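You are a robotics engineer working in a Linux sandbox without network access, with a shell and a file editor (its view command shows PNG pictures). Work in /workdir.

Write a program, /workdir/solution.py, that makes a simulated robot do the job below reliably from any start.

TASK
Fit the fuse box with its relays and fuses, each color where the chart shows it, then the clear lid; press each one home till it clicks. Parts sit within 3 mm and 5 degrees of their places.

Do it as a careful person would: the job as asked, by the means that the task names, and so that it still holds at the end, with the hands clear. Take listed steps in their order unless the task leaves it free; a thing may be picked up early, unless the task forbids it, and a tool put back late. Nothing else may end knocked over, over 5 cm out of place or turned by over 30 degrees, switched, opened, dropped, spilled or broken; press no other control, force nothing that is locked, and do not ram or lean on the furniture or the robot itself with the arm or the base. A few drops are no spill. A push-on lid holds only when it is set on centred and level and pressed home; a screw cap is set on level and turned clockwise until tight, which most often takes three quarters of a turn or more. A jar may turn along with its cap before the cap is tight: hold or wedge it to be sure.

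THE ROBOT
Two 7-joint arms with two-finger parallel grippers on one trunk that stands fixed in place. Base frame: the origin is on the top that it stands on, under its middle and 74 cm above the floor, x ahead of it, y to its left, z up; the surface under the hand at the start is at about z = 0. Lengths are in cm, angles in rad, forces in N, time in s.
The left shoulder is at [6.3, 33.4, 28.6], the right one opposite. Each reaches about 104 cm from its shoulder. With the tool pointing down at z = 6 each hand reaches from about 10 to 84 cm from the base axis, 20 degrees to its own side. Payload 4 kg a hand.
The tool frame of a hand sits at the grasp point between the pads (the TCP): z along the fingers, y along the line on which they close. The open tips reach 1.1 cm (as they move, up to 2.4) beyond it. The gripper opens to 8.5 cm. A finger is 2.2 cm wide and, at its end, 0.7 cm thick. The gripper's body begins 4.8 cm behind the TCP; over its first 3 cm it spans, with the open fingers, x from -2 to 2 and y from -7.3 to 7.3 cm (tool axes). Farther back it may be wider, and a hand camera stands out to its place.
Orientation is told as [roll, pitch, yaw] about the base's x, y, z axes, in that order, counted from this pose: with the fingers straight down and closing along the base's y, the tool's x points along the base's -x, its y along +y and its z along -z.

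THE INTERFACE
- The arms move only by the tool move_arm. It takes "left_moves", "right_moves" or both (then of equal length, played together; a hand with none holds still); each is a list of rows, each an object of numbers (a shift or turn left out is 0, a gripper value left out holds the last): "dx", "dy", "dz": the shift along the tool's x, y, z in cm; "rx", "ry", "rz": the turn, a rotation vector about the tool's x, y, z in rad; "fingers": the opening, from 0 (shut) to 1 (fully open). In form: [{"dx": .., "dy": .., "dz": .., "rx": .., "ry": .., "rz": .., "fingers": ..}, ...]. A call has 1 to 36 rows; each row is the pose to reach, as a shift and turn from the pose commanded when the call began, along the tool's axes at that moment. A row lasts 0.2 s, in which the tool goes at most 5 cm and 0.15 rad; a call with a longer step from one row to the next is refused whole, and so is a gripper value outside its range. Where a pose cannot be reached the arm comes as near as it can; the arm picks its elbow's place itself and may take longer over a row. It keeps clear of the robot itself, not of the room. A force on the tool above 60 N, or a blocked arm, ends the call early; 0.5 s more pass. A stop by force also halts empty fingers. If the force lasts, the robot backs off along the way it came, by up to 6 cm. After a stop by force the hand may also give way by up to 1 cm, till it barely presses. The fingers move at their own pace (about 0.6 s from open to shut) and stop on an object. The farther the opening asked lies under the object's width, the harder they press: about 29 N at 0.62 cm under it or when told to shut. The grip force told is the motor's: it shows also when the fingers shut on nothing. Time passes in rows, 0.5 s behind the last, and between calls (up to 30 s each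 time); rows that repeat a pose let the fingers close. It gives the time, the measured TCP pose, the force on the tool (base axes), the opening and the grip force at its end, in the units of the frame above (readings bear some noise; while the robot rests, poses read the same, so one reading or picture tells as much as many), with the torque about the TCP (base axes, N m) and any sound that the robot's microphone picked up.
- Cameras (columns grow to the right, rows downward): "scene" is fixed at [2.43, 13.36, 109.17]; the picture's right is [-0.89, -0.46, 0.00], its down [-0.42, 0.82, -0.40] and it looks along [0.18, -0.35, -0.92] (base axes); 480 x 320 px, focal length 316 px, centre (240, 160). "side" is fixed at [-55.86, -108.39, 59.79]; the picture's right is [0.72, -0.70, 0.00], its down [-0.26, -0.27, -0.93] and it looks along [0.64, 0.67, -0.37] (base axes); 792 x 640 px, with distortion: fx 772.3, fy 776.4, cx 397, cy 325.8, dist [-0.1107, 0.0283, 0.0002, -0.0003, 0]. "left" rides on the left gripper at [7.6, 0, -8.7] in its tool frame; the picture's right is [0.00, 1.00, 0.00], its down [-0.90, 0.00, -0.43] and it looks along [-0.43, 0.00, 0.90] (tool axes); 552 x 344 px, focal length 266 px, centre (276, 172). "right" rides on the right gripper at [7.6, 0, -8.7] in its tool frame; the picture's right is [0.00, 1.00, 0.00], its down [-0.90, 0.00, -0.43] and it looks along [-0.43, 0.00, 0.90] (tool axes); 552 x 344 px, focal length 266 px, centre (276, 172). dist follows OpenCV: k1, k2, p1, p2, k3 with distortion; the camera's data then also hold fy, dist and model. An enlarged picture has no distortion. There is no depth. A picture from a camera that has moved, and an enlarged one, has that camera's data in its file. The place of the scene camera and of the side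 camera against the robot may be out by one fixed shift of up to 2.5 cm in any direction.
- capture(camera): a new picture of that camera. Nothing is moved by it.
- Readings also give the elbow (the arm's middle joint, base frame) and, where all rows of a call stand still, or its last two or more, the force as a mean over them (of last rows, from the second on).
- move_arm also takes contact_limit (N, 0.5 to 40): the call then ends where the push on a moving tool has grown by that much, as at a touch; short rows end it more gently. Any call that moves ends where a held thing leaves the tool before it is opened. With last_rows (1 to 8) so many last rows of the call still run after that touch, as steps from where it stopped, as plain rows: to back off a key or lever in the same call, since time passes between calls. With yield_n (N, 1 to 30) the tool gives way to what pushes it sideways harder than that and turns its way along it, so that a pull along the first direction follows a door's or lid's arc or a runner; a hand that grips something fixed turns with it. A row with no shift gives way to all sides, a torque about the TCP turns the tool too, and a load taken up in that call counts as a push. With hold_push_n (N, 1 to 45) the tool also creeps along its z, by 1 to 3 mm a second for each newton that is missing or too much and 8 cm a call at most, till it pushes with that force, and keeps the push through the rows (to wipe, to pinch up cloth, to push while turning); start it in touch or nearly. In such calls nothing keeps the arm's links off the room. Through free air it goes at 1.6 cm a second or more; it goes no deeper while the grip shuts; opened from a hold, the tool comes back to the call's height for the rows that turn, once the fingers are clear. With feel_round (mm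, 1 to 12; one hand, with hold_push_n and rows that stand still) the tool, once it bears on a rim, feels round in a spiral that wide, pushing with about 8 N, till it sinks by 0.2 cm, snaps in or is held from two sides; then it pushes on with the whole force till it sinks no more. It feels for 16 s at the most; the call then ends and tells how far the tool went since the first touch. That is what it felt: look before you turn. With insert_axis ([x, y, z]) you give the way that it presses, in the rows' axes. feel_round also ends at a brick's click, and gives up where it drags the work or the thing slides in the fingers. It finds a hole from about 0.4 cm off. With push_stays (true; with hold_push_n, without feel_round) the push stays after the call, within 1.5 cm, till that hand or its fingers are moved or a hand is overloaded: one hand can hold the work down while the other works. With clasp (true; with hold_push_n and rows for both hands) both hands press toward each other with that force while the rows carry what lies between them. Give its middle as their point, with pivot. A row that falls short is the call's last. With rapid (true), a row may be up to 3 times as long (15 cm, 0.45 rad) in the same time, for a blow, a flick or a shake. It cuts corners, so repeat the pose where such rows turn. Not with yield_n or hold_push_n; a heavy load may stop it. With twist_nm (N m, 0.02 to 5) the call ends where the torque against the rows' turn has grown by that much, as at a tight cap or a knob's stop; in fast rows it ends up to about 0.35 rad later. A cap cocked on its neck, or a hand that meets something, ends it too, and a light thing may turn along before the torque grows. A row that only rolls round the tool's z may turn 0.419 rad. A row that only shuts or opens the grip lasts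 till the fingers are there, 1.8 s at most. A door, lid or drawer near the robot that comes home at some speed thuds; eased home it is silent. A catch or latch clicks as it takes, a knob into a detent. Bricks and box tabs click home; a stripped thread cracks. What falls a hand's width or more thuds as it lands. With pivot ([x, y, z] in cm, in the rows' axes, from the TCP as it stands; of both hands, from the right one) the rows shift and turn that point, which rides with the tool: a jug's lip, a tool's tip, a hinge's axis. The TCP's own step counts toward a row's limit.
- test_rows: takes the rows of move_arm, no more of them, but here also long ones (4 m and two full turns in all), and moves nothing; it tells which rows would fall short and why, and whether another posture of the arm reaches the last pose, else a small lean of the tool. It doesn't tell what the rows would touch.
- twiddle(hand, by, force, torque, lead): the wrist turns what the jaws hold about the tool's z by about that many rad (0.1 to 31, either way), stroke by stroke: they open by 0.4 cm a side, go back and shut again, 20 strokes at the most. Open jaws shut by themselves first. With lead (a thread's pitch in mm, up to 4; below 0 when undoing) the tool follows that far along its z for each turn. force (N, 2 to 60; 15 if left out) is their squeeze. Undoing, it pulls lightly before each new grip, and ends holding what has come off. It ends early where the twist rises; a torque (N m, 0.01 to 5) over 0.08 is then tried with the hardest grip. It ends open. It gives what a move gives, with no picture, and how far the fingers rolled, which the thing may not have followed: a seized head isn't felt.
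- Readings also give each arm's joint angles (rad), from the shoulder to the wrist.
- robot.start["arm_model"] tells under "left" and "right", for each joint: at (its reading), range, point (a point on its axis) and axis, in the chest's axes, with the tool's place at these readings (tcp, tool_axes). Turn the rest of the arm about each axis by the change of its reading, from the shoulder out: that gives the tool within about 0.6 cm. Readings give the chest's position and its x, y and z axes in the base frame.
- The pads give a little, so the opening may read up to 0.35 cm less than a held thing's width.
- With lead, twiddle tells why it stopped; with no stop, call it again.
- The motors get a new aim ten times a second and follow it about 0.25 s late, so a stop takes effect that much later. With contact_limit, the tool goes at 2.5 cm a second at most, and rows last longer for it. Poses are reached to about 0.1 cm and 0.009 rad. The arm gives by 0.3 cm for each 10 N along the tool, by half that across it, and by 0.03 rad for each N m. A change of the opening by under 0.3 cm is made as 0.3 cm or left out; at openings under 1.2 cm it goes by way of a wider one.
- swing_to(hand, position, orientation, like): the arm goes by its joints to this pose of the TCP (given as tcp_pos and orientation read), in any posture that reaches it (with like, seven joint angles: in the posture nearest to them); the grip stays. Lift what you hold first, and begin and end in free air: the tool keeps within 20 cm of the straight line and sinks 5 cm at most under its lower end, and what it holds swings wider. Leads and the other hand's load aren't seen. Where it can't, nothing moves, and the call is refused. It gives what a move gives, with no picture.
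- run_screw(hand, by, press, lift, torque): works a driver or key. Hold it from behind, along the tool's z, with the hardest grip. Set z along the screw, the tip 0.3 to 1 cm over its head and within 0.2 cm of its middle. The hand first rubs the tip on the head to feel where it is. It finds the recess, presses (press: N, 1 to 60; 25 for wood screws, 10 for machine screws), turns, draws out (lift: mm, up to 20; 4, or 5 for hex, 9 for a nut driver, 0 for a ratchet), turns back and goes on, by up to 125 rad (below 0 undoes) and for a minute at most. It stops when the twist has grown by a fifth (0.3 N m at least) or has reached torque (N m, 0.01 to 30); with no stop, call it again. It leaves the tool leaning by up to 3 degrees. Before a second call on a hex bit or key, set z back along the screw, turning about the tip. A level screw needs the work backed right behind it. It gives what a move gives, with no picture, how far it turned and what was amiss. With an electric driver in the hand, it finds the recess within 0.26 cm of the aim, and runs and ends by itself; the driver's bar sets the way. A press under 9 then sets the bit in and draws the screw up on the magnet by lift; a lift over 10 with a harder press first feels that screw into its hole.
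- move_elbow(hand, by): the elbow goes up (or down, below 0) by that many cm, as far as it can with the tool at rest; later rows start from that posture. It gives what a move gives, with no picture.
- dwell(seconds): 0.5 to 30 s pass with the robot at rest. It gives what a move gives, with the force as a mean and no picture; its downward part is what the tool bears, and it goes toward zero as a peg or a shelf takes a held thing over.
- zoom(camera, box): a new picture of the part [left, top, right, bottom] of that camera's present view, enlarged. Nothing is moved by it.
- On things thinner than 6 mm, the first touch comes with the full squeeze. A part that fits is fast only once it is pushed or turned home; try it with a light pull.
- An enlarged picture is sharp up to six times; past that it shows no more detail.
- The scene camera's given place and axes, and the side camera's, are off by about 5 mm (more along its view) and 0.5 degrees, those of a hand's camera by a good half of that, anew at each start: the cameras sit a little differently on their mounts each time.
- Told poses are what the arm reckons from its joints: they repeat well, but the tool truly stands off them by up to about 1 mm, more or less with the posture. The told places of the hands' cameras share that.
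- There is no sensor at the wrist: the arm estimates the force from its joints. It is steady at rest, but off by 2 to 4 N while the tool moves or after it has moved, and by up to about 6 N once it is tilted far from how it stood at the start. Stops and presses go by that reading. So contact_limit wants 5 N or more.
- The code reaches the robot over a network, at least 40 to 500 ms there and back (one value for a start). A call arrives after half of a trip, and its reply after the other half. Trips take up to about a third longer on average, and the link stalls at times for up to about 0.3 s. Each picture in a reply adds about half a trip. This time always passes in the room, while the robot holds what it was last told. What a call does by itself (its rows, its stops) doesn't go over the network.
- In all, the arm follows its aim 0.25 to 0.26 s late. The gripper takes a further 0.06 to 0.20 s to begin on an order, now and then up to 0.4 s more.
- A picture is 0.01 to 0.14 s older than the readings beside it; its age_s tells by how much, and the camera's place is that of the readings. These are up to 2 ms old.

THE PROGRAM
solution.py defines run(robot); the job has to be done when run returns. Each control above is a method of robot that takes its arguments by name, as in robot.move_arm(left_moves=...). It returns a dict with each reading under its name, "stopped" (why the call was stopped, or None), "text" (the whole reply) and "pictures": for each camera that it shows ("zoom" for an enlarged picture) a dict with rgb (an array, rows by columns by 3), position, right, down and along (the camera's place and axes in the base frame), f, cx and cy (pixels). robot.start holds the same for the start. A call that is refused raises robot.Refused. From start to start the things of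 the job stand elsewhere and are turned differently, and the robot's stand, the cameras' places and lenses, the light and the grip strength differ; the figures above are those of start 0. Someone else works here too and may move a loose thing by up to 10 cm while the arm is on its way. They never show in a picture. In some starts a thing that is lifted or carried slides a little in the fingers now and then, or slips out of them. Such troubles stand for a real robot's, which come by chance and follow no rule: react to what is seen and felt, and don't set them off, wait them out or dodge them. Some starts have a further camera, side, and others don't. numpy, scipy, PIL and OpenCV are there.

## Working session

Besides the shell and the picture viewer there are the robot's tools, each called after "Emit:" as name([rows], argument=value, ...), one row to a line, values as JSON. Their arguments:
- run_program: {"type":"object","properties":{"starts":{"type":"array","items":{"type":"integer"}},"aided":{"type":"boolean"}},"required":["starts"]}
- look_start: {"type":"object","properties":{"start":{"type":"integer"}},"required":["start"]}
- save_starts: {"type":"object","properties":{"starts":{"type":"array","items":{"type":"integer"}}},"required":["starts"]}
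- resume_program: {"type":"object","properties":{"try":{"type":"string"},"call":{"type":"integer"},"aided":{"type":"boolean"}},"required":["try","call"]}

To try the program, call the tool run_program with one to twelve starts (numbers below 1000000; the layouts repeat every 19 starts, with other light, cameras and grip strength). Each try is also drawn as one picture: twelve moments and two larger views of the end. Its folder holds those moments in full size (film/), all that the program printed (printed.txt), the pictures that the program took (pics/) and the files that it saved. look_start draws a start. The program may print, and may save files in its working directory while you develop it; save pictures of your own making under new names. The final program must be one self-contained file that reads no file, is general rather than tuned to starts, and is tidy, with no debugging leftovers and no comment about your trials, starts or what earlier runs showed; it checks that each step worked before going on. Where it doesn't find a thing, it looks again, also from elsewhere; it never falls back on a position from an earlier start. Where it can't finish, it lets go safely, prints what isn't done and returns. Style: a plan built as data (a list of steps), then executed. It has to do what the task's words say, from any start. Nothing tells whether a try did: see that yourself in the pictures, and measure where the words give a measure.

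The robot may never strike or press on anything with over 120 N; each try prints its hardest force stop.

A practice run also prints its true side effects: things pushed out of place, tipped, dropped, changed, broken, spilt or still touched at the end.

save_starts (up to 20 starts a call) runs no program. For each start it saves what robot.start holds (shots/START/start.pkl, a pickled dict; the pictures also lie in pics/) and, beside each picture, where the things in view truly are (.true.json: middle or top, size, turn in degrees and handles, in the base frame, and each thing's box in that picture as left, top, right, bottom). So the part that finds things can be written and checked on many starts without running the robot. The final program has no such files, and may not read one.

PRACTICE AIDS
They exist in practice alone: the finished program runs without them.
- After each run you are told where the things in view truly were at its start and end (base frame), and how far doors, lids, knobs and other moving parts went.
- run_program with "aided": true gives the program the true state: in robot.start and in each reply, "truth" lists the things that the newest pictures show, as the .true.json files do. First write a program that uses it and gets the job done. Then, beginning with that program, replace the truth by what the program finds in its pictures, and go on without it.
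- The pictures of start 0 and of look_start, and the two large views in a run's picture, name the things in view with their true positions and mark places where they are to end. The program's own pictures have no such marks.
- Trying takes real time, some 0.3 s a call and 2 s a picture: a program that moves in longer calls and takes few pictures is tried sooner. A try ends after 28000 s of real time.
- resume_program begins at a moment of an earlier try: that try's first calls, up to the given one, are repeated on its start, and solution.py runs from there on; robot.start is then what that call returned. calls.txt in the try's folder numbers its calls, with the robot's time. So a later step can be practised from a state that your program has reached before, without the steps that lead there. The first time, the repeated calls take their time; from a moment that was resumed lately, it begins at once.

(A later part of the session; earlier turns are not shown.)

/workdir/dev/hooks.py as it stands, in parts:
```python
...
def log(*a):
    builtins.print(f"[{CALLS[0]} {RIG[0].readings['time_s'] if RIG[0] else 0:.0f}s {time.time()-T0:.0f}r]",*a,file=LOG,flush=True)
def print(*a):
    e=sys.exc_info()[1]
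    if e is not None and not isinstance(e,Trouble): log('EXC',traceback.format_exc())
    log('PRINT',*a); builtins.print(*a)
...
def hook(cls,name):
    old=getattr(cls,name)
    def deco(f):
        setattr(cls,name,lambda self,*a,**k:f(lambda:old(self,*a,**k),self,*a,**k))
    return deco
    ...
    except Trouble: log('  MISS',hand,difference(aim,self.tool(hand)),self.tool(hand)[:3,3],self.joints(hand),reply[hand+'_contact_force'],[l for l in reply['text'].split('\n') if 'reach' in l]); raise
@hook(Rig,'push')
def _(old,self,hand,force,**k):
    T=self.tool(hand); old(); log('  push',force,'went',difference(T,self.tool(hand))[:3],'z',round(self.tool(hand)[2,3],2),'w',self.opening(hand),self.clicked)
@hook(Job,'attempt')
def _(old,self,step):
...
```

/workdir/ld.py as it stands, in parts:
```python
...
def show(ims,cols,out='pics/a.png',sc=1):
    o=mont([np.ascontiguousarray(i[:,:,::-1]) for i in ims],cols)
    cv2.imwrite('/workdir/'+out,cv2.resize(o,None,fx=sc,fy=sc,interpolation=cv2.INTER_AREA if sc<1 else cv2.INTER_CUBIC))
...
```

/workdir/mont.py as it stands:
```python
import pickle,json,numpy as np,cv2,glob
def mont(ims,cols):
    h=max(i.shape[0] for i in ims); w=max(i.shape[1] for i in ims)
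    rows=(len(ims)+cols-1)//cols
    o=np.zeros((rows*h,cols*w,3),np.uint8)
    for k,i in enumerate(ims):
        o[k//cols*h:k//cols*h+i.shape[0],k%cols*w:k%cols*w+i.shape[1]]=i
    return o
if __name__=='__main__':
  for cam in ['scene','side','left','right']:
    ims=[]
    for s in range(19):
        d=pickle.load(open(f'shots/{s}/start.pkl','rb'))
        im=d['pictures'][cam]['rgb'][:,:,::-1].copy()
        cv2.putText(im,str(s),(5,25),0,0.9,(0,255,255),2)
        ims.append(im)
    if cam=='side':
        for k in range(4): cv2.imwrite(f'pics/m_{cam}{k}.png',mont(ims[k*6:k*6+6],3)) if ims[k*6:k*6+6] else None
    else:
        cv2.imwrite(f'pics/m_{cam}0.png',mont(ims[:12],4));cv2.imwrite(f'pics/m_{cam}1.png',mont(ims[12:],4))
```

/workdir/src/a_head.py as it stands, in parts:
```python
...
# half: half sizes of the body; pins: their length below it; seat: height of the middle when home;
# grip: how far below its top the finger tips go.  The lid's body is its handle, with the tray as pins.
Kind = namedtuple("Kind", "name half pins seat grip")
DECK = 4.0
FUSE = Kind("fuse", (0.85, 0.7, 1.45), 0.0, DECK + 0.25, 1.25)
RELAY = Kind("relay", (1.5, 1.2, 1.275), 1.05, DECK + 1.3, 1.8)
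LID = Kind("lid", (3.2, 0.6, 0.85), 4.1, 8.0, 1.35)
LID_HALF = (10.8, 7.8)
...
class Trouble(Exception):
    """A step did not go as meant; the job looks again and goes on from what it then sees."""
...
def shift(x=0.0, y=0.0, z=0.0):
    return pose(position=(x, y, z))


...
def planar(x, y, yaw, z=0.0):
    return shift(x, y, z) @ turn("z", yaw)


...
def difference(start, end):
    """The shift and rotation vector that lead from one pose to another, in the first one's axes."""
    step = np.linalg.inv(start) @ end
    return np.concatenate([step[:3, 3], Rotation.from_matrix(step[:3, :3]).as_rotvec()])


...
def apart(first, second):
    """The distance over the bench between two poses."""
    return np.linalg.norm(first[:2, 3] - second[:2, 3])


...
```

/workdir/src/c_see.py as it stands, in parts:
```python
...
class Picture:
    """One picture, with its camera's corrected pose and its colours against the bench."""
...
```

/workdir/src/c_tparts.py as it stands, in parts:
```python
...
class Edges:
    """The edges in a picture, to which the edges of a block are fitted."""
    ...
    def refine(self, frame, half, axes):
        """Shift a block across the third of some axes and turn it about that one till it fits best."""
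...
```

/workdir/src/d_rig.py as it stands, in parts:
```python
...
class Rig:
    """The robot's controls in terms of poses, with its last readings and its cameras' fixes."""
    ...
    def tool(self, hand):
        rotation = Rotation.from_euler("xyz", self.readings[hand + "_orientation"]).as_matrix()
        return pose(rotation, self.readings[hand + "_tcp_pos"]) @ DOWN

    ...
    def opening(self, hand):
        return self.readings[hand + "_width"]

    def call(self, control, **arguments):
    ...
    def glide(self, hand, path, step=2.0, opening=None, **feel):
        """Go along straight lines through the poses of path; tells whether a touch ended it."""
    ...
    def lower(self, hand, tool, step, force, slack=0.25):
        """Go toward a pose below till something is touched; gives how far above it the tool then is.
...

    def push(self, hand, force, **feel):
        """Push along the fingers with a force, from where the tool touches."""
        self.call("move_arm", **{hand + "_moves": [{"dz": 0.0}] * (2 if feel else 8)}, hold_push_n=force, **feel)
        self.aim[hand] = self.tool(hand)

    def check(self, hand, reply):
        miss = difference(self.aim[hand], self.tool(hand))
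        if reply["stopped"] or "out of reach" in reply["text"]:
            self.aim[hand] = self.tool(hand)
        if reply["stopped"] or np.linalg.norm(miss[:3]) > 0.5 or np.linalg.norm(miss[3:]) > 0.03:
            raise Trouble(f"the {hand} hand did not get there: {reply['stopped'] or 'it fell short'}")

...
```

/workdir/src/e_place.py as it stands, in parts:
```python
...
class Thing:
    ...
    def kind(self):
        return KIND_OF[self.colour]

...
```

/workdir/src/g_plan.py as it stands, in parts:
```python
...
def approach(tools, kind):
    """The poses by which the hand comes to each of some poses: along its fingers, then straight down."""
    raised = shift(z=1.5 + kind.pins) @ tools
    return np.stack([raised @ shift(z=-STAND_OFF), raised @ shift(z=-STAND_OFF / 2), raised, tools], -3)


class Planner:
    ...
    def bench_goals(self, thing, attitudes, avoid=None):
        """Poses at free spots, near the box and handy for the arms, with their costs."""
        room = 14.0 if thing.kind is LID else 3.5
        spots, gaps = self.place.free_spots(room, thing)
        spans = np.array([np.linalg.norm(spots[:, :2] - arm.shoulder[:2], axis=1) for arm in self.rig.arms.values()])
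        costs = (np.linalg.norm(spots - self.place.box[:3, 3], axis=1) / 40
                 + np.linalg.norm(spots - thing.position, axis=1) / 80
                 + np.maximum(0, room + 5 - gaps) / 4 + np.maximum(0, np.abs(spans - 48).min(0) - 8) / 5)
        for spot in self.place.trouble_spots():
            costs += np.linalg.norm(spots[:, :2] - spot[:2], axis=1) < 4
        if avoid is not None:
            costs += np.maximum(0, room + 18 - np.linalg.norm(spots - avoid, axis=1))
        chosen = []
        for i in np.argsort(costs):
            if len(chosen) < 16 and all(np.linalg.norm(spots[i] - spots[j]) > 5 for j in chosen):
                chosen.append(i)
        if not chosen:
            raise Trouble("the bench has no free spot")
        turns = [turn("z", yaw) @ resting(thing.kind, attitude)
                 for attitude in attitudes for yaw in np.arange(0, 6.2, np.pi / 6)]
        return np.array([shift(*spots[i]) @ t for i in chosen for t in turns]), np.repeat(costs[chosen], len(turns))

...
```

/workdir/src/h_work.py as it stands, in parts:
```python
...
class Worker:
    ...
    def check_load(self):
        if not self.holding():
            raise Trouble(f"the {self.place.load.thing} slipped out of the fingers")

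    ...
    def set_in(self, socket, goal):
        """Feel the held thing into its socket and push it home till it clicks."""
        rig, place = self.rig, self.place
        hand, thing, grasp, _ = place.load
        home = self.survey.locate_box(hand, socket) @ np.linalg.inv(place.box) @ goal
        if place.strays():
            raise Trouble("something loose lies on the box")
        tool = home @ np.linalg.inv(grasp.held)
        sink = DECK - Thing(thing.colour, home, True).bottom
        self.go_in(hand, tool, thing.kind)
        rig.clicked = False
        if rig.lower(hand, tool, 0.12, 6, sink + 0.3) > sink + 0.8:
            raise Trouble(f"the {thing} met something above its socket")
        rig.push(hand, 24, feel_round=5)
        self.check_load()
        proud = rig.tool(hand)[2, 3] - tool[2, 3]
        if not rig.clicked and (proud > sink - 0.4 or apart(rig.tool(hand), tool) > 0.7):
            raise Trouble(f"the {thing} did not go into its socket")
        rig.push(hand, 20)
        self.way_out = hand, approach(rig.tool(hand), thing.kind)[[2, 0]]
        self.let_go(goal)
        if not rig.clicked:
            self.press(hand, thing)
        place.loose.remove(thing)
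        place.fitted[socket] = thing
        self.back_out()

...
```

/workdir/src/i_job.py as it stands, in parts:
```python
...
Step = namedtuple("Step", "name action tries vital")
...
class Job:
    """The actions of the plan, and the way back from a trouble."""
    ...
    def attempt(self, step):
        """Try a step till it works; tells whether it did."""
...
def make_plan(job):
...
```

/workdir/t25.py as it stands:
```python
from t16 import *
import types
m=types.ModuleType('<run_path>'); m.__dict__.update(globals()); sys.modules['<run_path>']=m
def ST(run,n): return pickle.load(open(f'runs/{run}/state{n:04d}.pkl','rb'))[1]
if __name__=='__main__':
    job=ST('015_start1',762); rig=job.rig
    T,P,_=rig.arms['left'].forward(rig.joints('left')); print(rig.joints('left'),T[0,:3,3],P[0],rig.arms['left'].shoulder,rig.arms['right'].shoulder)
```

Emit:
run_program(starts=[0,3,9,13], aided=true)

```text
start 0: the program ran to its end; ended at 161 s after 80 calls; force stops 0; side effects: none; picture: runs/018_start0/film.png
truly, at the start (base frame, cm): green fuse middle [32.4, -30.2, 0.7], turned 127.0 degrees; pink fuse middle [36.0, -22.3, 0.7], turned 175.0 degrees; red fuse middle [19.4, -8.3, 0.7], turned 96.0 degrees; blue fuse middle [16.8, -57.3, 0.7], turned -128.0 degrees; yellow fuse middle [14.9, -0.5, 0.7], turned 38.0 degrees; blue fuse middle [44.5, -45.3, 0.7], turned 147.0 degrees; pink fuse middle [19.2, -27.4, 0.7], turned -5.0 degrees; yellow fuse middle [34.5, -42.2, 0.7], turned -2.0 degrees; red fuse middle [39.7, -11.1, 0.7], turned -45.0 degrees; green fuse middle [45.0, -17.7, 0.7], turned -94.0 degrees; gray relay middle [15.7, 4.9, 1.2], turned -90.0 degrees; orange relay middle [11.6, -14.3, 1.2], turned -142.0 degrees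; white relay middle [18.9, 13.4, 1.2], turned 20.0 degrees; gray relay middle [41.9, 2.4, 1.2], turned -59.0 degrees; clear lid middle [35.7, 22.1, 2.9], turned -107.0 degrees; fuse chart middle [60.1, -13.0, 13.3], turned -94.0 degrees
truly, at the end (base frame, cm): green fuse middle [32.4, -30.2, 0.7], turned 127.0 degrees; pink fuse middle [36.0, -22.3, 0.7], turned 175.0 degrees; red fuse middle [19.4, -8.3, 0.7], turned 96.0 degrees; blue fuse middle [16.8, -57.3, 0.7], turned -128.0 degrees; yellow fuse middle [14.9, -0.5, 0.7], turned 38.0 degrees; blue fuse middle [44.5, -45.3, 0.7], turned 147.0 degrees; pink fuse middle [19.2, -27.4, 0.7], turned -5.0 degrees; yellow fuse middle [34.5, -42.2, 0.7], turned -2.0 degrees; red fuse middle [39.7, -11.1, 0.7], turned -45.0 degrees; green fuse middle [45.0, -17.7, 0.7], turned -94.0 degrees; gray relay middle [15.7, 4.9, 1.2], turned -90.0 degrees; orange relay middle [11.6, -14.3, 1.2], turned -142.0 degrees; white relay middle [18.9, 13.4, 1.2], turned 20.0 degrees; gray relay middle [41.9, 2.4, 1.2], turned -59.0 degrees; clear lid middle [29.0, -8.0, 6.2], turned -90.0 degrees
fit the lid: the left hand did not get there: it fell short

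start 3: the program ran to its end; ended at 148 s after 70 calls; force stops 0; side effects: none; picture: runs/018_start3/film.png
truly, at the start (base frame, cm): green fuse middle [29.0, 22.5, 0.7], turned -57.0 degrees; pink fuse middle [33.6, 8.5, 0.7], turned 22.0 degrees; red fuse middle [10.2, 5.5, 0.7], turned 149.0 degrees; blue fuse middle [12.0, 22.5, 0.7], turned -121.0 degrees; yellow fuse middle [43.4, -4.4, 0.7], turned 114.0 degrees; blue fuse middle [67.9, 12.7, 0.7], turned 153.0 degrees; pink fuse middle [11.6, -2.7, 0.7], turned -152.0 degrees; yellow fuse middle [29.2, 10.6, 0.7], turned 37.0 degrees; red fuse middle [38.4, 24.2, 0.7], turned -114.0 degrees; green fuse middle [17.8, -2.1, 0.7], turned 113.0 degrees; gray relay middle [66.9, -0.9, 1.2], turned 62.0 degrees; orange relay middle [74.7, 15.6, 1.2], turned -85.0 degrees; white relay middle [72.8, 28.6, 1.2], turned -161.0 degrees; gray relay middle [53.8, -3.7, 1.2], turned 79.0 degrees; clear lid middle [82.4, -14.2, 2.9], turned -101.0 degrees; fuse chart middle [46.8, -21.1, 13.3], turned 180.0 degrees
truly, at the end (base frame, cm): green fuse middle [29.0, 22.5, 0.7], turned -57.0 degrees; pink fuse middle [33.6, 8.5, 0.7], turned 22.0 degrees; red fuse middle [10.2, 5.5, 0.7], turned 149.0 degrees; blue fuse middle [12.0, 22.5, 0.7], turned -121.0 degrees; yellow fuse middle [43.4, -4.4, 0.7], turned 114.0 degrees; blue fuse middle [67.9, 12.7, 0.7], turned 153.0 degrees; pink fuse middle [11.6, -2.7, 0.7], turned -152.0 degrees; yellow fuse middle [29.2, 10.6, 0.7], turned 37.0 degrees; red fuse middle [38.4, 24.2, 0.7], turned -114.0 degrees; green fuse middle [17.8, -2.1, 0.7], turned 113.0 degrees; gray relay middle [66.9, -0.9, 1.2], turned 62.0 degrees; orange relay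 middle [74.7, 15.6, 1.2], turned -85.0 degrees; white relay middle [72.8, 28.6, 1.2], turned -161.0 degrees; gray relay middle [53.8, -3.7, 1.2], turned 79.0 degrees; clear lid middle [82.4, -14.2, 2.9], turned -101.0 degrees
fit the lid: the bench has no free spot
fit the lid: the bench has no free spot
fit the lid: the bench has no free spot
fit the lid: the bench has no free spot
fit the lid: the bench has no free spot
fit the lid: the bench has no free spot
fit the lid: the bench has no free spot
fit the lid: the bench has no free spot
fit the lid: the bench has no free spot
fit the lid: the bench has no free spot
fit the lid: the bench has no free spot
fit the lid: the bench has no free spot

start 9: the program ran to its end; ended at 121 s after 71 calls; force stops 0; side effects: none; picture: runs/018_start9/film.png
truly, at the start (base frame, cm): green fuse middle [23.6, -8.6, 0.7], turned -118.0 degrees; pink fuse middle [35.2, -11.5, 0.7], turned 177.0 degrees; red fuse middle [29.1, 23.4, 0.7], turned 135.0 degrees; blue fuse middle [26.2, 6.8, 0.7], turned -61.0 degrees; yellow fuse middle [34.7, 6.8, 0.7], turned 74.0 degrees; blue fuse middle [7.9, 6.5, 0.7], turned 76.0 degrees; pink fuse middle [33.6, 1.0, 0.7], turned 0.0 degrees; yellow fuse middle [25.8, -3.9, 0.7], turned 96.0 degrees; red fuse middle [37.7, 16.6, 0.7], turned 81.0 degrees; green fuse middle [40.8, -5.9, 0.7], turned 116.0 degrees; gray relay middle [72.8, 18.3, 1.2], turned 110.0 degrees; orange relay middle [40.8, 24.2, 1.2], turned -26.0 degrees; white relay middle [81.9, 34.4, 1.2], turned 67.0 degrees; gray relay middle [58.2, -4.3, 1.2], turned 20.0 degrees; clear lid middle [87.6, -2.6, 2.9], turned 79.0 degrees; fuse chart middle [53.0, -27.7, 13.3], turned -173.0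 degrees
truly, at the end (base frame, cm): green fuse middle [23.6, -8.6, 0.7], turned -118.0 degrees; pink fuse middle [35.2, -11.5, 0.7], turned 177.0 degrees; red fuse middle [29.1, 23.4, 0.7], turned 135.0 degrees; blue fuse middle [26.2, 6.8, 0.7], turned -61.0 degrees; yellow fuse middle [34.7, 6.8, 0.7], turned 74.0 degrees; blue fuse middle [7.9, 6.5, 0.7], turned 76.0 degrees; pink fuse middle [33.6, 1.0, 0.7], turned 0.0 degrees; yellow fuse middle [25.8, -3.9, 0.7], turned 96.0 degrees; red fuse middle [37.7, 16.6, 0.7], turned 81.0 degrees; green fuse middle [40.8, -5.9, 0.7], turned 116.0 degrees; gray relay middle [72.8, 18.3, 1.2], turned 110.0 degrees; orange relay middle [40.8, 24.2, 1.2], turned -26.0 degrees; white relay middle [81.9, 34.4, 1.2], turned 67.0 degrees; gray relay middle [58.2, -4.3, 1.2], turned 20.0 degrees; clear lid middle [87.6, -2.6, 2.9], turned 79.0 degrees
fit the lid: the bench has no free spot
fit the lid: the bench has no free spot
fit the lid: the bench has no free spot
fit the lid: the bench has no free spot
fit the lid: the bench has no free spot
fit the lid: the bench has no free spot
fit the lid: the bench has no free spot
fit the lid: the bench has no free spot
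fit the lid: the bench has no free spot
fit the lid: the bench has no free spot
fit the lid: the bench has no free spot
fit the lid: the bench has no free spot

start 13: the program ran to its end; ended at 201 s after 88 calls; force stops 0; side effects: none; picture: runs/018_start13/film.png
truly, at the start (base frame, cm): green fuse middle [46.0, -13.0, 0.7], turned -14.0 degrees; pink fuse middle [40.1, -18.9, 0.7], turned -60.0 degrees; red fuse middle [22.0, -27.9, 0.7], turned 145.0 degrees; blue fuse middle [29.0, -35.1, 0.7], turned -99.0 degrees; yellow fuse middle [29.5, -29.7, 0.7], turned -126.0 degrees; blue fuse middle [33.6, -42.0, 0.7], turned -149.0 degrees; pink fuse middle [4.3, -21.7, 0.7], turned -114.0 degrees; yellow fuse middle [38.7, -52.6, 0.7], turned 176.0 degrees; red fuse middle [10.9, -45.6, 0.7], turned 26.0 degrees; green fuse middle [41.6, -23.2, 0.7], turned 67.0 degrees; gray relay middle [9.4, 21.3, 1.2], turned -62.0 degrees; orange relay middle [39.2, 5.5, 1.2], turned -170.0 degrees; white relay middle [23.1, 35.8, 1.2], turned 140.0 degrees; gray relay middle [18.3, 6.3, 1.2], turned -3.0 degrees; clear lid middle [41.6, 20.4, 2.9], turned -4.0 degrees; fuse chart middle [60.5, -12.3, 13.3], turned -91.0 degrees
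truly, at the end (base frame, cm): green fuse middle [46.0, -13.0, 0.7], turned -14.0 degrees; pink fuse middle [40.1, -18.9, 0.7], turned -60.0 degrees; red fuse middle [22.0, -27.9, 0.7], turned 145.0 degrees; blue fuse middle [29.0, -35.1, 0.7], turned -99.0 degrees; yellow fuse middle [29.5, -29.7, 0.7], turned -126.0 degrees; blue fuse middle [33.6, -42.0, 0.7], turned -149.0 degrees; pink fuse middle [4.3, -21.7, 0.7], turned -114.0 degrees; yellow fuse middle [38.7, -52.6, 0.7], turned 176.0 degrees; red fuse middle [10.9, -45.6, 0.7], turned 26.0 degrees; green fuse middle [41.6, -23.2, 0.7], turned 67.0 degrees; gray relay middle [9.4, 21.3, 1.2], turned -62.0 degrees; orange relay middle [39.2, 5.5, 1.2], turned -170.0 degrees; white relay middle [23.1, 35.8, 1.2], turned 140.0 degrees; gray relay middle [18.3, 6.3, 1.2], turned -3.0 degrees; clear lid middle [29.0, -8.0, 6.3], turned -90.0 degrees
fit the lid: the right hand did not get there: it fell short
```

```bash
cd /workdir && for s in 0 13; do sed -n '/STEP fit the lid/,$p' runs/018_start$s/log.txt | cut -c1-260; done; sed -n '/STEP fit the lid/,$p' runs/018_start3/log.txt | head -5 | cut -c1-200;  sed -n '/STEP fit the lid/,$p' runs/018_start9/log.txt | head -5 | cut -c1-200
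```

```text
[58 108s 94r] STEP fit the lid
[61 116s 97r]   measure black fit=0.55 certain=True | true clear lid d=[-0.13  0.01  0.  ] zz=1.000 xx=-1.000 tilt=0
[61 116s 97r] MOVE lid [35.57 22.11  4.95] left -> [28.75 -8.11  8.  ] up cost 0.8 slant 0.00 w 1.2
[65 120s 101r]   measure black fit=0.57 certain=True | true clear lid d=[-0.04  0.3   0.  ] zz=1.000 xx=-1.000 tilt=0
[67 128s 106r]   lower 8 h=0.01 calls=1
[68 129s 107r]   grip 1.41
[72 135s 114r]   box [0. 0.] 0.0 same | true clear lid d=[ 0.03  0.22 -0.01] zz=1.000 xx=-1.000 tilt=0
[74 146s 125r]   lower 6 h=0.91 calls=1
[75 150s 129r]   heard snap
[75 150s 129r]   push 24 went [-0.22 -0.21  0.64] z 10.16 w 1.41 True
[76 152s 132r]   push 20 went [-0.01 -0.    0.01] z 10.15 w 1.41 True
[78 156s 134r]   MISS left [ 0.06 -0.02  0.99  0.    0.   -0.  ] [29.03 -7.75 22.26] [ 1.    0.45 -0.07  1.56  0.03  1.13  0.49] [-0.1, 1.2, 1.1] []
[78 156s 134r] PRINT fit the lid: the left hand did not get there: it fell short
[78 156s 134r] STEP clear the hands
[67 133s 109r] STEP fit the lid
[70 138s 113r]   measure black fit=0.73 certain=True | true clear lid d=[-0.15 -0.08  0.  ] zz=1.000 xx=1.000 tilt=0
[70 138s 113r] MOVE lid [41.45 20.32  4.95] right -> [28.71 -8.    8.  ] up cost 0.7 slant 0.00 w 1.2
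[74 143s 118r]   measure black fit=0.75 certain=True | true clear lid d=[-0.11 -0.1   0.  ] zz=1.000 xx=1.000 tilt=0
[76 152s 121r]   lower 8 h=0.04 calls=1
[77 153s 122r]   grip 1.4
[81 160s 129r]   box [0. 0.] 0.0 same | true clear lid d=[-0.13 -0.05 -0.09] zz=1.000 xx=1.000 tilt=0
[83 172s 139r]   lower 6 h=0.40 calls=1
[84 189s 162r]   push 24 went [-0.03  0.15  0.05] z 10.27 w 1.4 False
[85 192s 165r]   push 20 went [0.05 0.02 0.03] z 10.24 w 1.4 False
[86 193s 166r]   heard snap
[87 196s 168r]   MISS right [-0.05  0.05  0.67  0.   -0.   -0.01] [29.14 -8.04 22.67] [ 0.75  0.18 -0.07  1.94 -0.01  1.02  0.78] [-0.7, -0.3, 0.5] []
[87 196s 168r] PRINT fit the lid: the right hand did not get there: it fell short
[87 196s 168r] STEP clear the hands
[62 122s 105r] STEP fit the lid
[67 140s 112r]   measure black fit=0.61 certain=True | true clear lid d=[ 0.05 -0.25  0.  ] zz=1.000 xx=-1.000 tilt=0
[67 140s 112r] PRINT fit the lid: the bench has no free spot
[67 140s 112r] PRINT fit the lid: the bench has no free spot
[67 140s 112r] PRINT fit the lid: the bench has no free spot
[63 104s 91r] STEP fit the lid
[68 115s 96r]   measure black fit=0.49 certain=True | true clear lid d=[0.13 0.02 0.  ] zz=1.000 xx=1.000 tilt=0
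[68 115s 96r] PRINT fit the lid: the bench has no free spot
[68 115s 97r] PRINT fit the lid: the bench has no free spot
[68 115s 97r] PRINT fit the lid: the bench has no free spot
```

View /workdir/runs/018_start0/film.png

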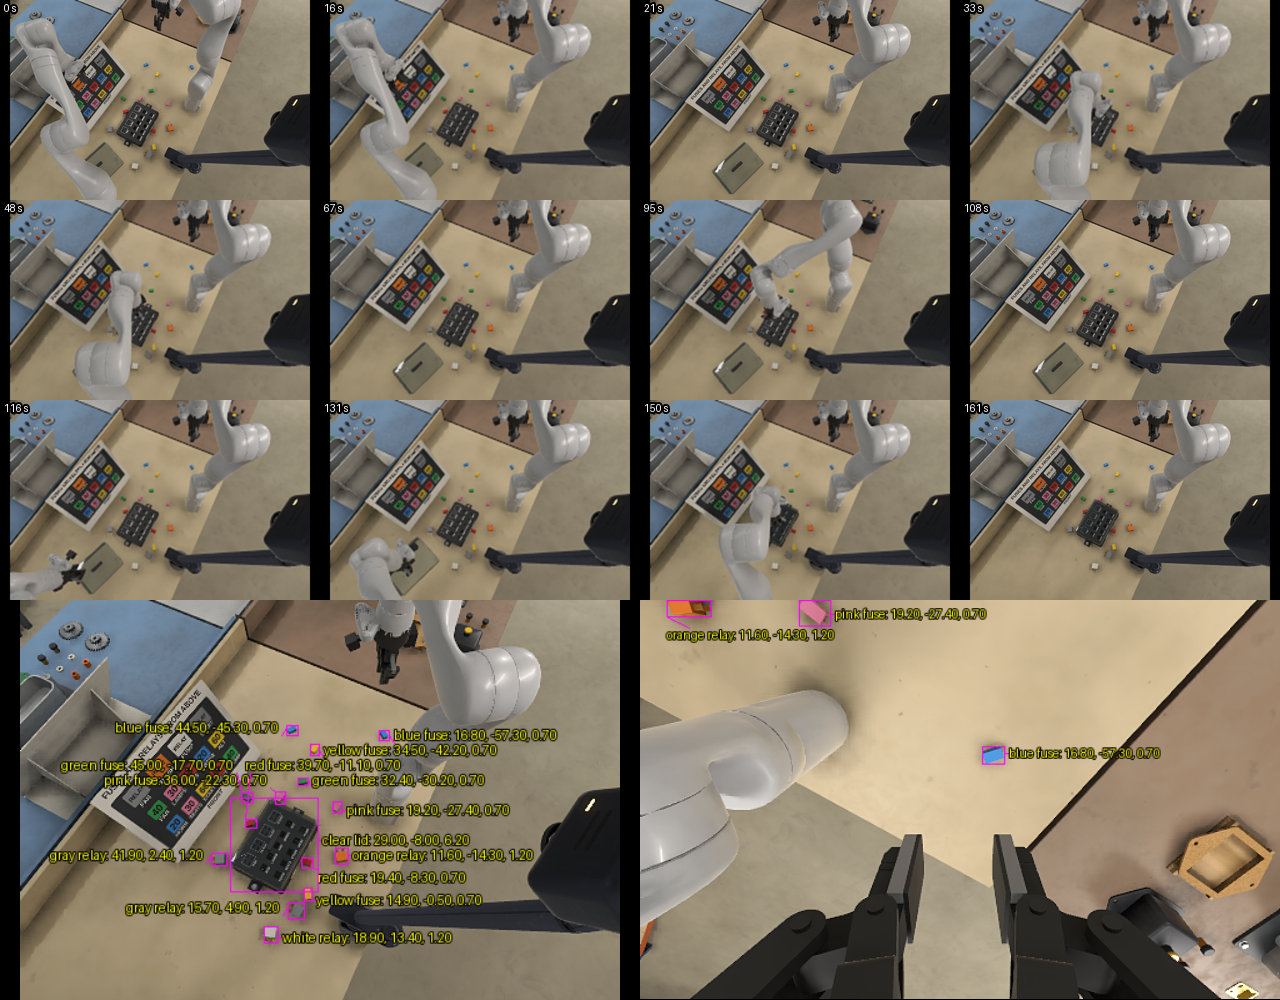

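```bash
cd /workdir && ls runs/018_start0/pics | tail -14 | tr '\n' ' '; cat > t33.py <<'E'
from ld import *
from PIL import Image
def pic(f):
    j=json.load(open(f[:-4]+'.json')); j['rgb']=np.array(Image.open(f).convert('RGB')); return j
ims=[]
for run,xy in (('018_start0',(35.7,22.1)),('018_start13',(41.6,20.4)),('018_start3',(82.4,-14.2)),('018_start9',(87.6,-2.6))):
    fs=sorted(glob.glob(f'runs/{run}/pics/*zoom*.png'))[-3:]
    for f in fs:
        j=pic(f)
        if not ims: print({k:v for k,v in j.items() if k!='rgb'})
        ims.append(j['rgb'])
show(ims,3,sc=.7)
E
python3 t33.py
```

```text
071_zoom.json 071_zoom.png 074_left.json 074_left.png 075_zoom.json 075_zoom.png 078_left.json 078_left.png 079_zoom.json 079_zoom.png 087_left.json 087_left.png 088_zoom.json 088_zoom.png {'position': [36.65, 20.75, 34.92], 'right': [-0.9987, -0.0029, 0.0499], 'down': [0.0034, 0.9922, 0.1251], 'along': [-0.0498, 0.1252, -0.9909], 'f': 940.5, 'cx': 286.4, 'cy': 252.1, 'age_s': 0.027}
```

View /workdir/pics/a.png

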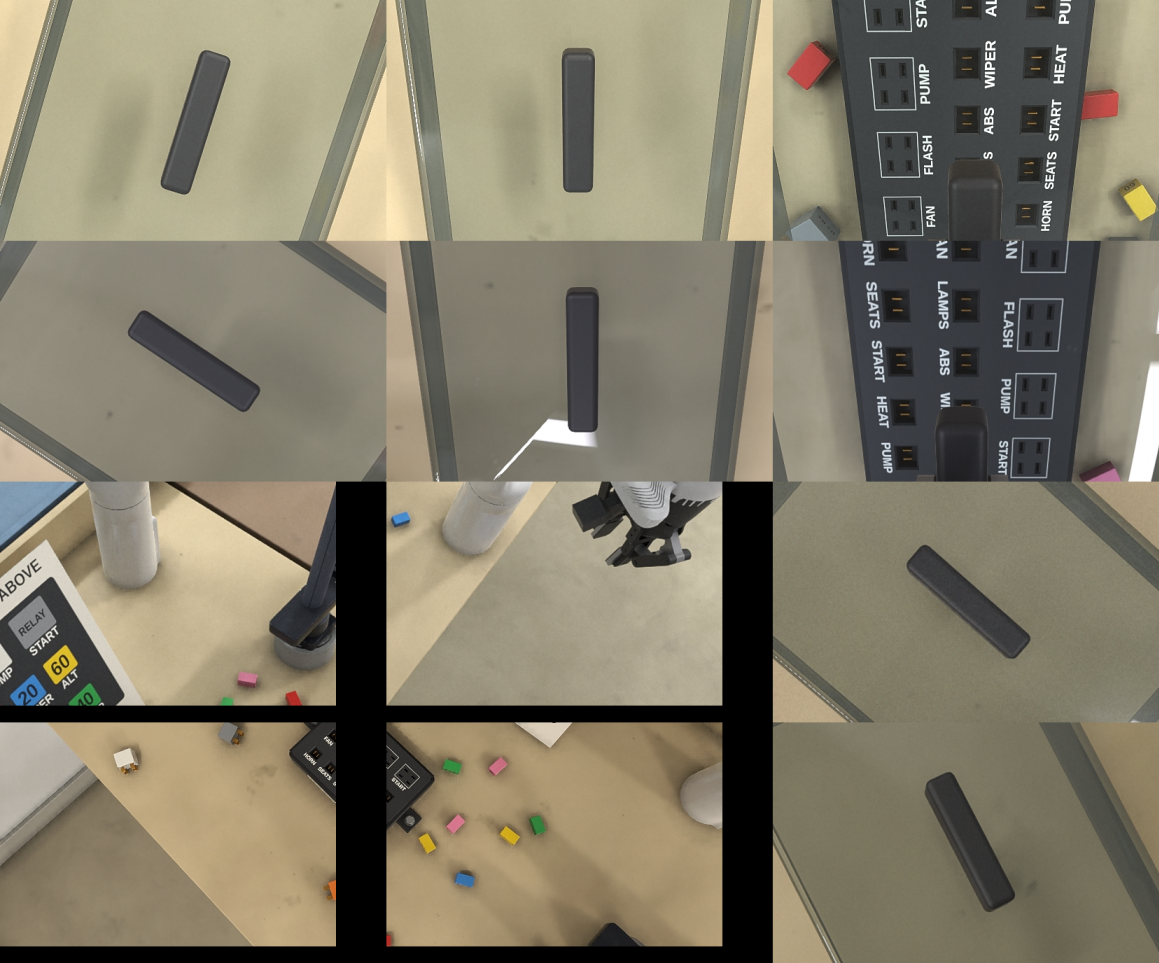

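```bash
cd /workdir && cat > t34.py <<'E'
from t25 import *
from PIL import Image
def pic(f):
    j=json.load(open(f[:-4]+'.json')); j['rgb']=np.array(Image.open(f).convert('RGB')); return j
C=[]
for run,xy,yaw,hand,idx in (('018_start0',(35.7,22.1),-107,'left',(-3,-2)),('018_start13',(41.6,20.4),-4,'right',(-3,-2)),('018_start3',(82.4,-14.2),-101,'right',(-1,)),('018_start9',(87.6,-2.6),79,'right',(-1,))):
    job=pickle.load(open(sorted(glob.glob(f'runs/{run}/state*.pkl'))[-1],'rb'))[1]
    for i in idx:
        f=sorted(glob.glob(f'runs/{run}/pics/*zoom*.png'))[i]; n=int(os.path.basename(f)[:3]); hand=os.path.basename(glob.glob(f'runs/{run}/pics/{n-1:03d}_*.png')[0])[4:-4]
        p=Picture(pic(f),job.rig.fix[hand],job.rig.bench[hand]); C.append((p,planar(*xy,np.radians(yaw),4.95),Edges(p,np.array([*xy,5]))))
for hx in (3.2,3.3,3.4):
  for hy in (.6,.65,.7):
    R=[e.refine(T,(hx,hy,.85),np.eye(4)) for p,T,e in C]
    print(hx,hy,np.array([r[1] for r in R]).round(2),[difference(c[1],r[0])[:2].round(2).tolist() for c,r in zip(C,R)])
E
python3 t34.py
```

```text
3.2 0.6 [0.55 0.56 0.73 0.73 0.6  0.49] [[0.02, -0.12], [-0.07, -0.13], [-0.14, -0.1], [0.09, -0.1], [0.23, 0.09], [0.04, -0.11]]
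3.2 0.65 [0.54 0.58 0.46 0.51 0.69 0.69] [[0.01, -0.09], [-0.06, -0.06], [-0.14, 0.05], [-0.24, 0.04], [0.29, 0.04], [0.06, -0.16]]
3.2 0.7 [0.69 0.75 0.75 0.73 0.61 0.46] [[0.04, -0.03], [-0.07, -0.01], [-0.13, 0.0], [-0.09, -0.01], [0.26, -0.01], [0.04, -0.22]]
3.3 0.6 [0.53 0.55 0.72 0.75 0.58 0.47] [[0.16, -0.12], [-0.17, -0.13], [0.03, -0.1], [0.01, -0.1], [0.18, 0.1], [0.19, -0.12]]
3.3 0.65 [0.52 0.57 0.46 0.51 0.67 0.66] [[-0.09, -0.09], [-0.17, -0.06], [-0.26, 0.04], [0.01, 0.05], [0.13, 0.04], [-0.09, -0.16]]
3.3 0.7 [0.68 0.75 0.74 0.75 0.59 0.45] [[-0.1, -0.03], [-0.17, -0.01], [0.03, 0.0], [0.01, 0.0], [0.13, -0.01], [0.18, -0.21]]
3.4 0.6 [0.53 0.52 0.71 0.72 0.57 0.46] [[0.26, -0.12], [-0.26, -0.12], [0.11, -0.09], [0.1, -0.1], [0.28, 0.1], [0.3, -0.11]]
3.4 0.65 [0.5  0.55 0.45 0.49 0.65 0.66] [[0.26, -0.09], [-0.26, -0.06], [-0.36, 0.05], [0.1, 0.05], [0.24, 0.04], [0.26, -0.16]]
3.4 0.7 [0.67 0.71 0.72 0.71 0.59 0.44] [[0.25, -0.03], [0.03, -0.01], [0.12, -0.0], [0.11, -0.0], [0.04, -0.0], [0.3, -0.22]]
```

```bash
cd /workdir && cat > ed.py <<'E'
def sub(f,a,b,n=1):
    f=f if '/' in f else __import__('glob').glob(f'/workdir/src/{f}*')[0]
    s=open(f).read(); assert s.count(a)>=1,(f,a); assert n!=1 or s.count(a)==1,(f,a,s.count(a)); open(f,'w').write(s.replace(a,b))
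def between(f,a,b,new):
    f=f if '/' in f else __import__('glob').glob(f'/workdir/src/{f}*')[0]
    s=open(f).read(); assert s.count(a)==1,(f,a,s.count(a)); i=s.index(a); j=s.index(b,i) if b else len(s); open(f,'w').write(s[:i]+new+s[j:])
E
python3 - <<'E'
from ed import *
sub('a_','''# grip: how far below its top the finger tips go.  The lid's body is its handle, with the tray as pins.
Kind = namedtuple("Kind", "name half pins seat grip")''','''# grip: how far below its top the finger tips go; push: the force that takes it home.
# The lid's body is its handle, with the tray as pins.
Kind = namedtuple("Kind", "name half pins seat grip push")''')
sub('a_','DECK + 0.25, 1.25)','DECK + 0.25, 1.25, 20)')
sub('a_','DECK + 1.3, 1.8)','DECK + 1.3, 1.8, 22)')
sub('a_','(3.2, 0.6, 0.85), 4.1, 8.0, 1.35)','(3.25, 0.68, 0.85), 4.1, DECK + 4.25, 1.35, 34)')
between('d_','    def push(self','    def check(','''    def feel_in(self, hand, force):
        """Feel round from where the held thing touches till it sinks in, and push it on."""
        self.call("move_arm", **{hand + "_moves": [{"dz": 0.0}] * 2}, hold_push_n=force, feel_round=5)
        self.aim[hand] = self.tool(hand)

    def push(self, hand, force):
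        """Push along the fingers till a force is reached."""
        self.glide(hand, [self.aim[hand] @ shift(z=3)], 0.1, contact_limit=force)

''')
between('h_','        if rig.lower(hand, tool, 0.12, 6, sink + 0.3)','        self.way_out = hand, approach(rig.tool','''        proud = rig.lower(hand, tool, 0.12, 6, sink + 0.3)
        if proud > sink + 0.8:
            raise Trouble(f"the {thing} met something above its socket")
        if proud > 0.45:
            rig.feel_in(hand, 24)
        self.check_load()
        proud = rig.tool(hand)[2, 3] - tool[2, 3]
        if not rig.clicked and (proud > sink - 0.3 or apart(rig.tool(hand), tool) > 0.7):
            raise Trouble(f"the {thing} did not go into its socket")
        rig.push(hand, thing.kind.push)
''')
sub('g_','room = 14.0 if thing.kind is LID else 3.5','room = 10.0 if thing.kind is LID else 3.5')
between('dev/hooks.py',"@hook(Rig,'push')","@hook(Job,'attempt')",'''def _push(old,self,hand,force):
    T=self.tool(hand); old(); log('  push/feel',force,'went',difference(T,self.tool(hand))[:3],'z',round(self.tool(hand)[2,3],2),'w',self.opening(hand),self.clicked,self.readings[hand+'_contact_force'],(self.readings['stopped'] or '-')[29:60],'RESET' if 'now the measured' in self.readings['text'] else 'NORESET')
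hook(Rig,'push')(_push); hook(Rig,'feel_in')(_push)
''')
E
cat > dev/r3.py <<'E'
def run(robot):
    job=Job(robot)
    plan=make_plan(job)
    for step in plan[:6]:
        if not job.attempt(step) and step.vital: break
    # fingertip press test: let go before the click
    fi,pu=Rig.feel_in,Rig.push
    def weak(self,hand,force):
        if job.place.load: return
        pu(self,hand,force)
    Rig.push=weak; Rig.feel_in=lambda self,hand,force: fi(self,hand,9)
    for i in (6,10,-1): job.attempt(plan[i])
    job.attempt(Step("clear the hands", job.park_arms, 4, False))
E
./mk dev/hooks.py dev/r3.py
```

```text
(no output)
```

Emit:
run_program(starts=[19,22], aided=true)

```text
start 19: the program ran to its end; ended at 520 s after 246 calls; force stops 0; side effects: none; picture: runs/019_start19/film.png
truly, at the start (base frame, cm): green fuse middle [32.4, -30.2, 0.7], turned 127.0 degrees; pink fuse middle [36.0, -22.3, 0.7], turned 175.0 degrees; red fuse middle [19.4, -8.3, 0.7], turned 96.0 degrees; blue fuse middle [16.8, -57.3, 0.7], turned -128.0 degrees; yellow fuse middle [14.9, -0.5, 0.7], turned 38.0 degrees; blue fuse middle [44.5, -45.3, 0.7], turned 147.0 degrees; pink fuse middle [19.2, -27.4, 0.7], turned -5.0 degrees; yellow fuse middle [34.5, -42.2, 0.7], turned -2.0 degrees; red fuse middle [39.7, -11.1, 0.7], turned -45.0 degrees; green fuse middle [45.0, -17.7, 0.7], turned -94.0 degrees; gray relay middle [15.7, 4.9, 1.2], turned -90.0 degrees; orange relay middle [11.6, -14.3, 1.2], turned -142.0 degrees; white relay middle [18.9, 13.4, 1.2], turned 20.0 degrees; gray relay middle [41.9, 2.4, 1.2], turned -59.0 degrees; clear lid middle [35.7, 22.1, 2.9], turned -107.0 degrees; fuse chart middle [60.1, -13.0, 13.3], turned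 -94.0 degrees
truly, at the end (base frame, cm): green fuse middle [32.4, -30.2, 0.7], turned 127.0 degrees; pink fuse middle [36.0, -22.3, 0.7], turned 175.0 degrees; red fuse middle [19.4, -8.3, 0.7], turned 96.0 degrees; blue fuse middle [16.8, -57.3, 0.7], turned -128.0 degrees; yellow fuse middle [14.9, -0.5, 0.7], turned 38.0 degrees; blue fuse middle [44.5, -45.3, 0.7], turned 147.0 degrees; pink fuse middle [19.2, -27.4, 0.7], turned -5.0 degrees; yellow fuse middle [34.5, -42.2, 0.7], turned -2.0 degrees; red fuse middle [39.7, -11.1, 0.7], turned -45.0 degrees; green fuse middle [28.8, -0.8, 4.2], turned -90.0 degrees; gray relay middle [15.7, 4.9, 1.2], turned -90.0 degrees; orange relay middle [11.6, -14.3, 1.2], turned -142.0 degrees; white relay middle [18.9, 13.4, 1.2], turned 20.0 degrees; gray relay middle [33.5, -0.8, 4.8], turned -90.0 degrees; clear lid middle [29.0, -8.0, 6.3], turned -90.0 degrees
fit socket 1: the right hand did not get there: stopped in row 6 (right hand): the held thing left the tool; the commanded pose is now the measured one
fit socket 1: the left hand did not get there: it fell short
fit socket 1: the left hand did not get there: it fell short

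start 22: the program ran to its end; ended at 774 s after 350 calls; force stops 0; side effects: none; picture: runs/019_start22/film.png
truly, at the start (base frame, cm): green fuse middle [29.0, 22.5, 0.7], turned -57.0 degrees; pink fuse middle [33.6, 8.5, 0.7], turned 22.0 degrees; red fuse middle [10.2, 5.5, 0.7], turned 149.0 degrees; blue fuse middle [12.0, 22.5, 0.7], turned -121.0 degrees; yellow fuse middle [43.4, -4.4, 0.7], turned 114.0 degrees; blue fuse middle [67.9, 12.7, 0.7], turned 153.0 degrees; pink fuse middle [11.6, -2.7, 0.7], turned -152.0 degrees; yellow fuse middle [29.2, 10.6, 0.7], turned 37.0 degrees; red fuse middle [38.4, 24.2, 0.7], turned -114.0 degrees; green fuse middle [17.8, -2.1, 0.7], turned 113.0 degrees; gray relay middle [66.9, -0.9, 1.2], turned 62.0 degrees; orange relay middle [74.7, 15.6, 1.2], turned -85.0 degrees; white relay middle [72.8, 28.6, 1.2], turned -161.0 degrees; gray relay middle [53.8, -3.7, 1.2], turned 79.0 degrees; clear lid middle [82.4, -14.2, 2.9], turned -101.0 degrees; fuse chart middle [46.8, -21.1, 13.3], turned 180.0 degrees
truly, at the end (base frame, cm): green fuse middle [59.9, 21.1, 1.5], turned -150.0 degrees; pink fuse middle [33.6, 8.5, 0.7], turned 22.0 degrees; red fuse middle [10.2, 5.5, 0.7], turned 149.0 degrees; blue fuse middle [12.0, 22.5, 0.7], turned -121.0 degrees; yellow fuse middle [43.4, -4.4, 0.7], turned 114.0 degrees; blue fuse middle [67.9, 12.7, 0.7], turned 153.0 degrees; pink fuse middle [11.6, -2.7, 0.7], turned -152.0 degrees; yellow fuse middle [29.2, 10.6, 0.7], turned 37.0 degrees; red fuse middle [38.4, 24.2, 0.7], turned -114.0 degrees; green fuse middle [17.8, -2.1, 0.7], turned 113.0 degrees; gray relay middle [59.2, 1.5, 4.8], turned 0.0 degrees; orange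 relay middle [74.7, 15.6, 1.2], turned -85.0 degrees; white relay middle [72.8, 28.6, 1.2], turned -161.0 degrees; gray relay middle [53.8, -3.7, 1.2], turned 79.0 degrees; clear lid middle [82.4, -14.2, 2.9], turned -101.0 degrees
fit socket 1: the gray relay met something above its socket
fit socket 1: the gray relay met something above the bench
fit socket 1: the left hand did not get there: stopped (left hand): the held thing left the tool; the commanded pose is now the measured one
fit socket 5: the right hand did not get there: it fell short
fit socket 5: the right hand did not get there: it fell short
fit socket 5: the right hand did not get there: it fell short
fit socket 5: the right hand did not get there: it fell short
fit socket 5: the right hand did not get there: it fell short
fit socket 5: the left hand did not get there: it fell short
fit socket 5: the left hand did not get there: it fell short
fit socket 5: the left hand did not get there: it fell short
fit the lid: the left hand did not get there: it fell short
fit the lid: the bench has no free spot
fit the lid: the bench has no free spot
fit the lid: the bench has no free spot
fit the lid: the bench has no free spot
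fit the lid: the bench has no free spot
fit the lid: the bench has no free spot
fit the lid: the bench has no free spot
fit the lid: the bench has no free spot
fit the lid: the bench has no free spot
fit the lid: the bench has no free spot
fit the lid: the bench has no free spot
```

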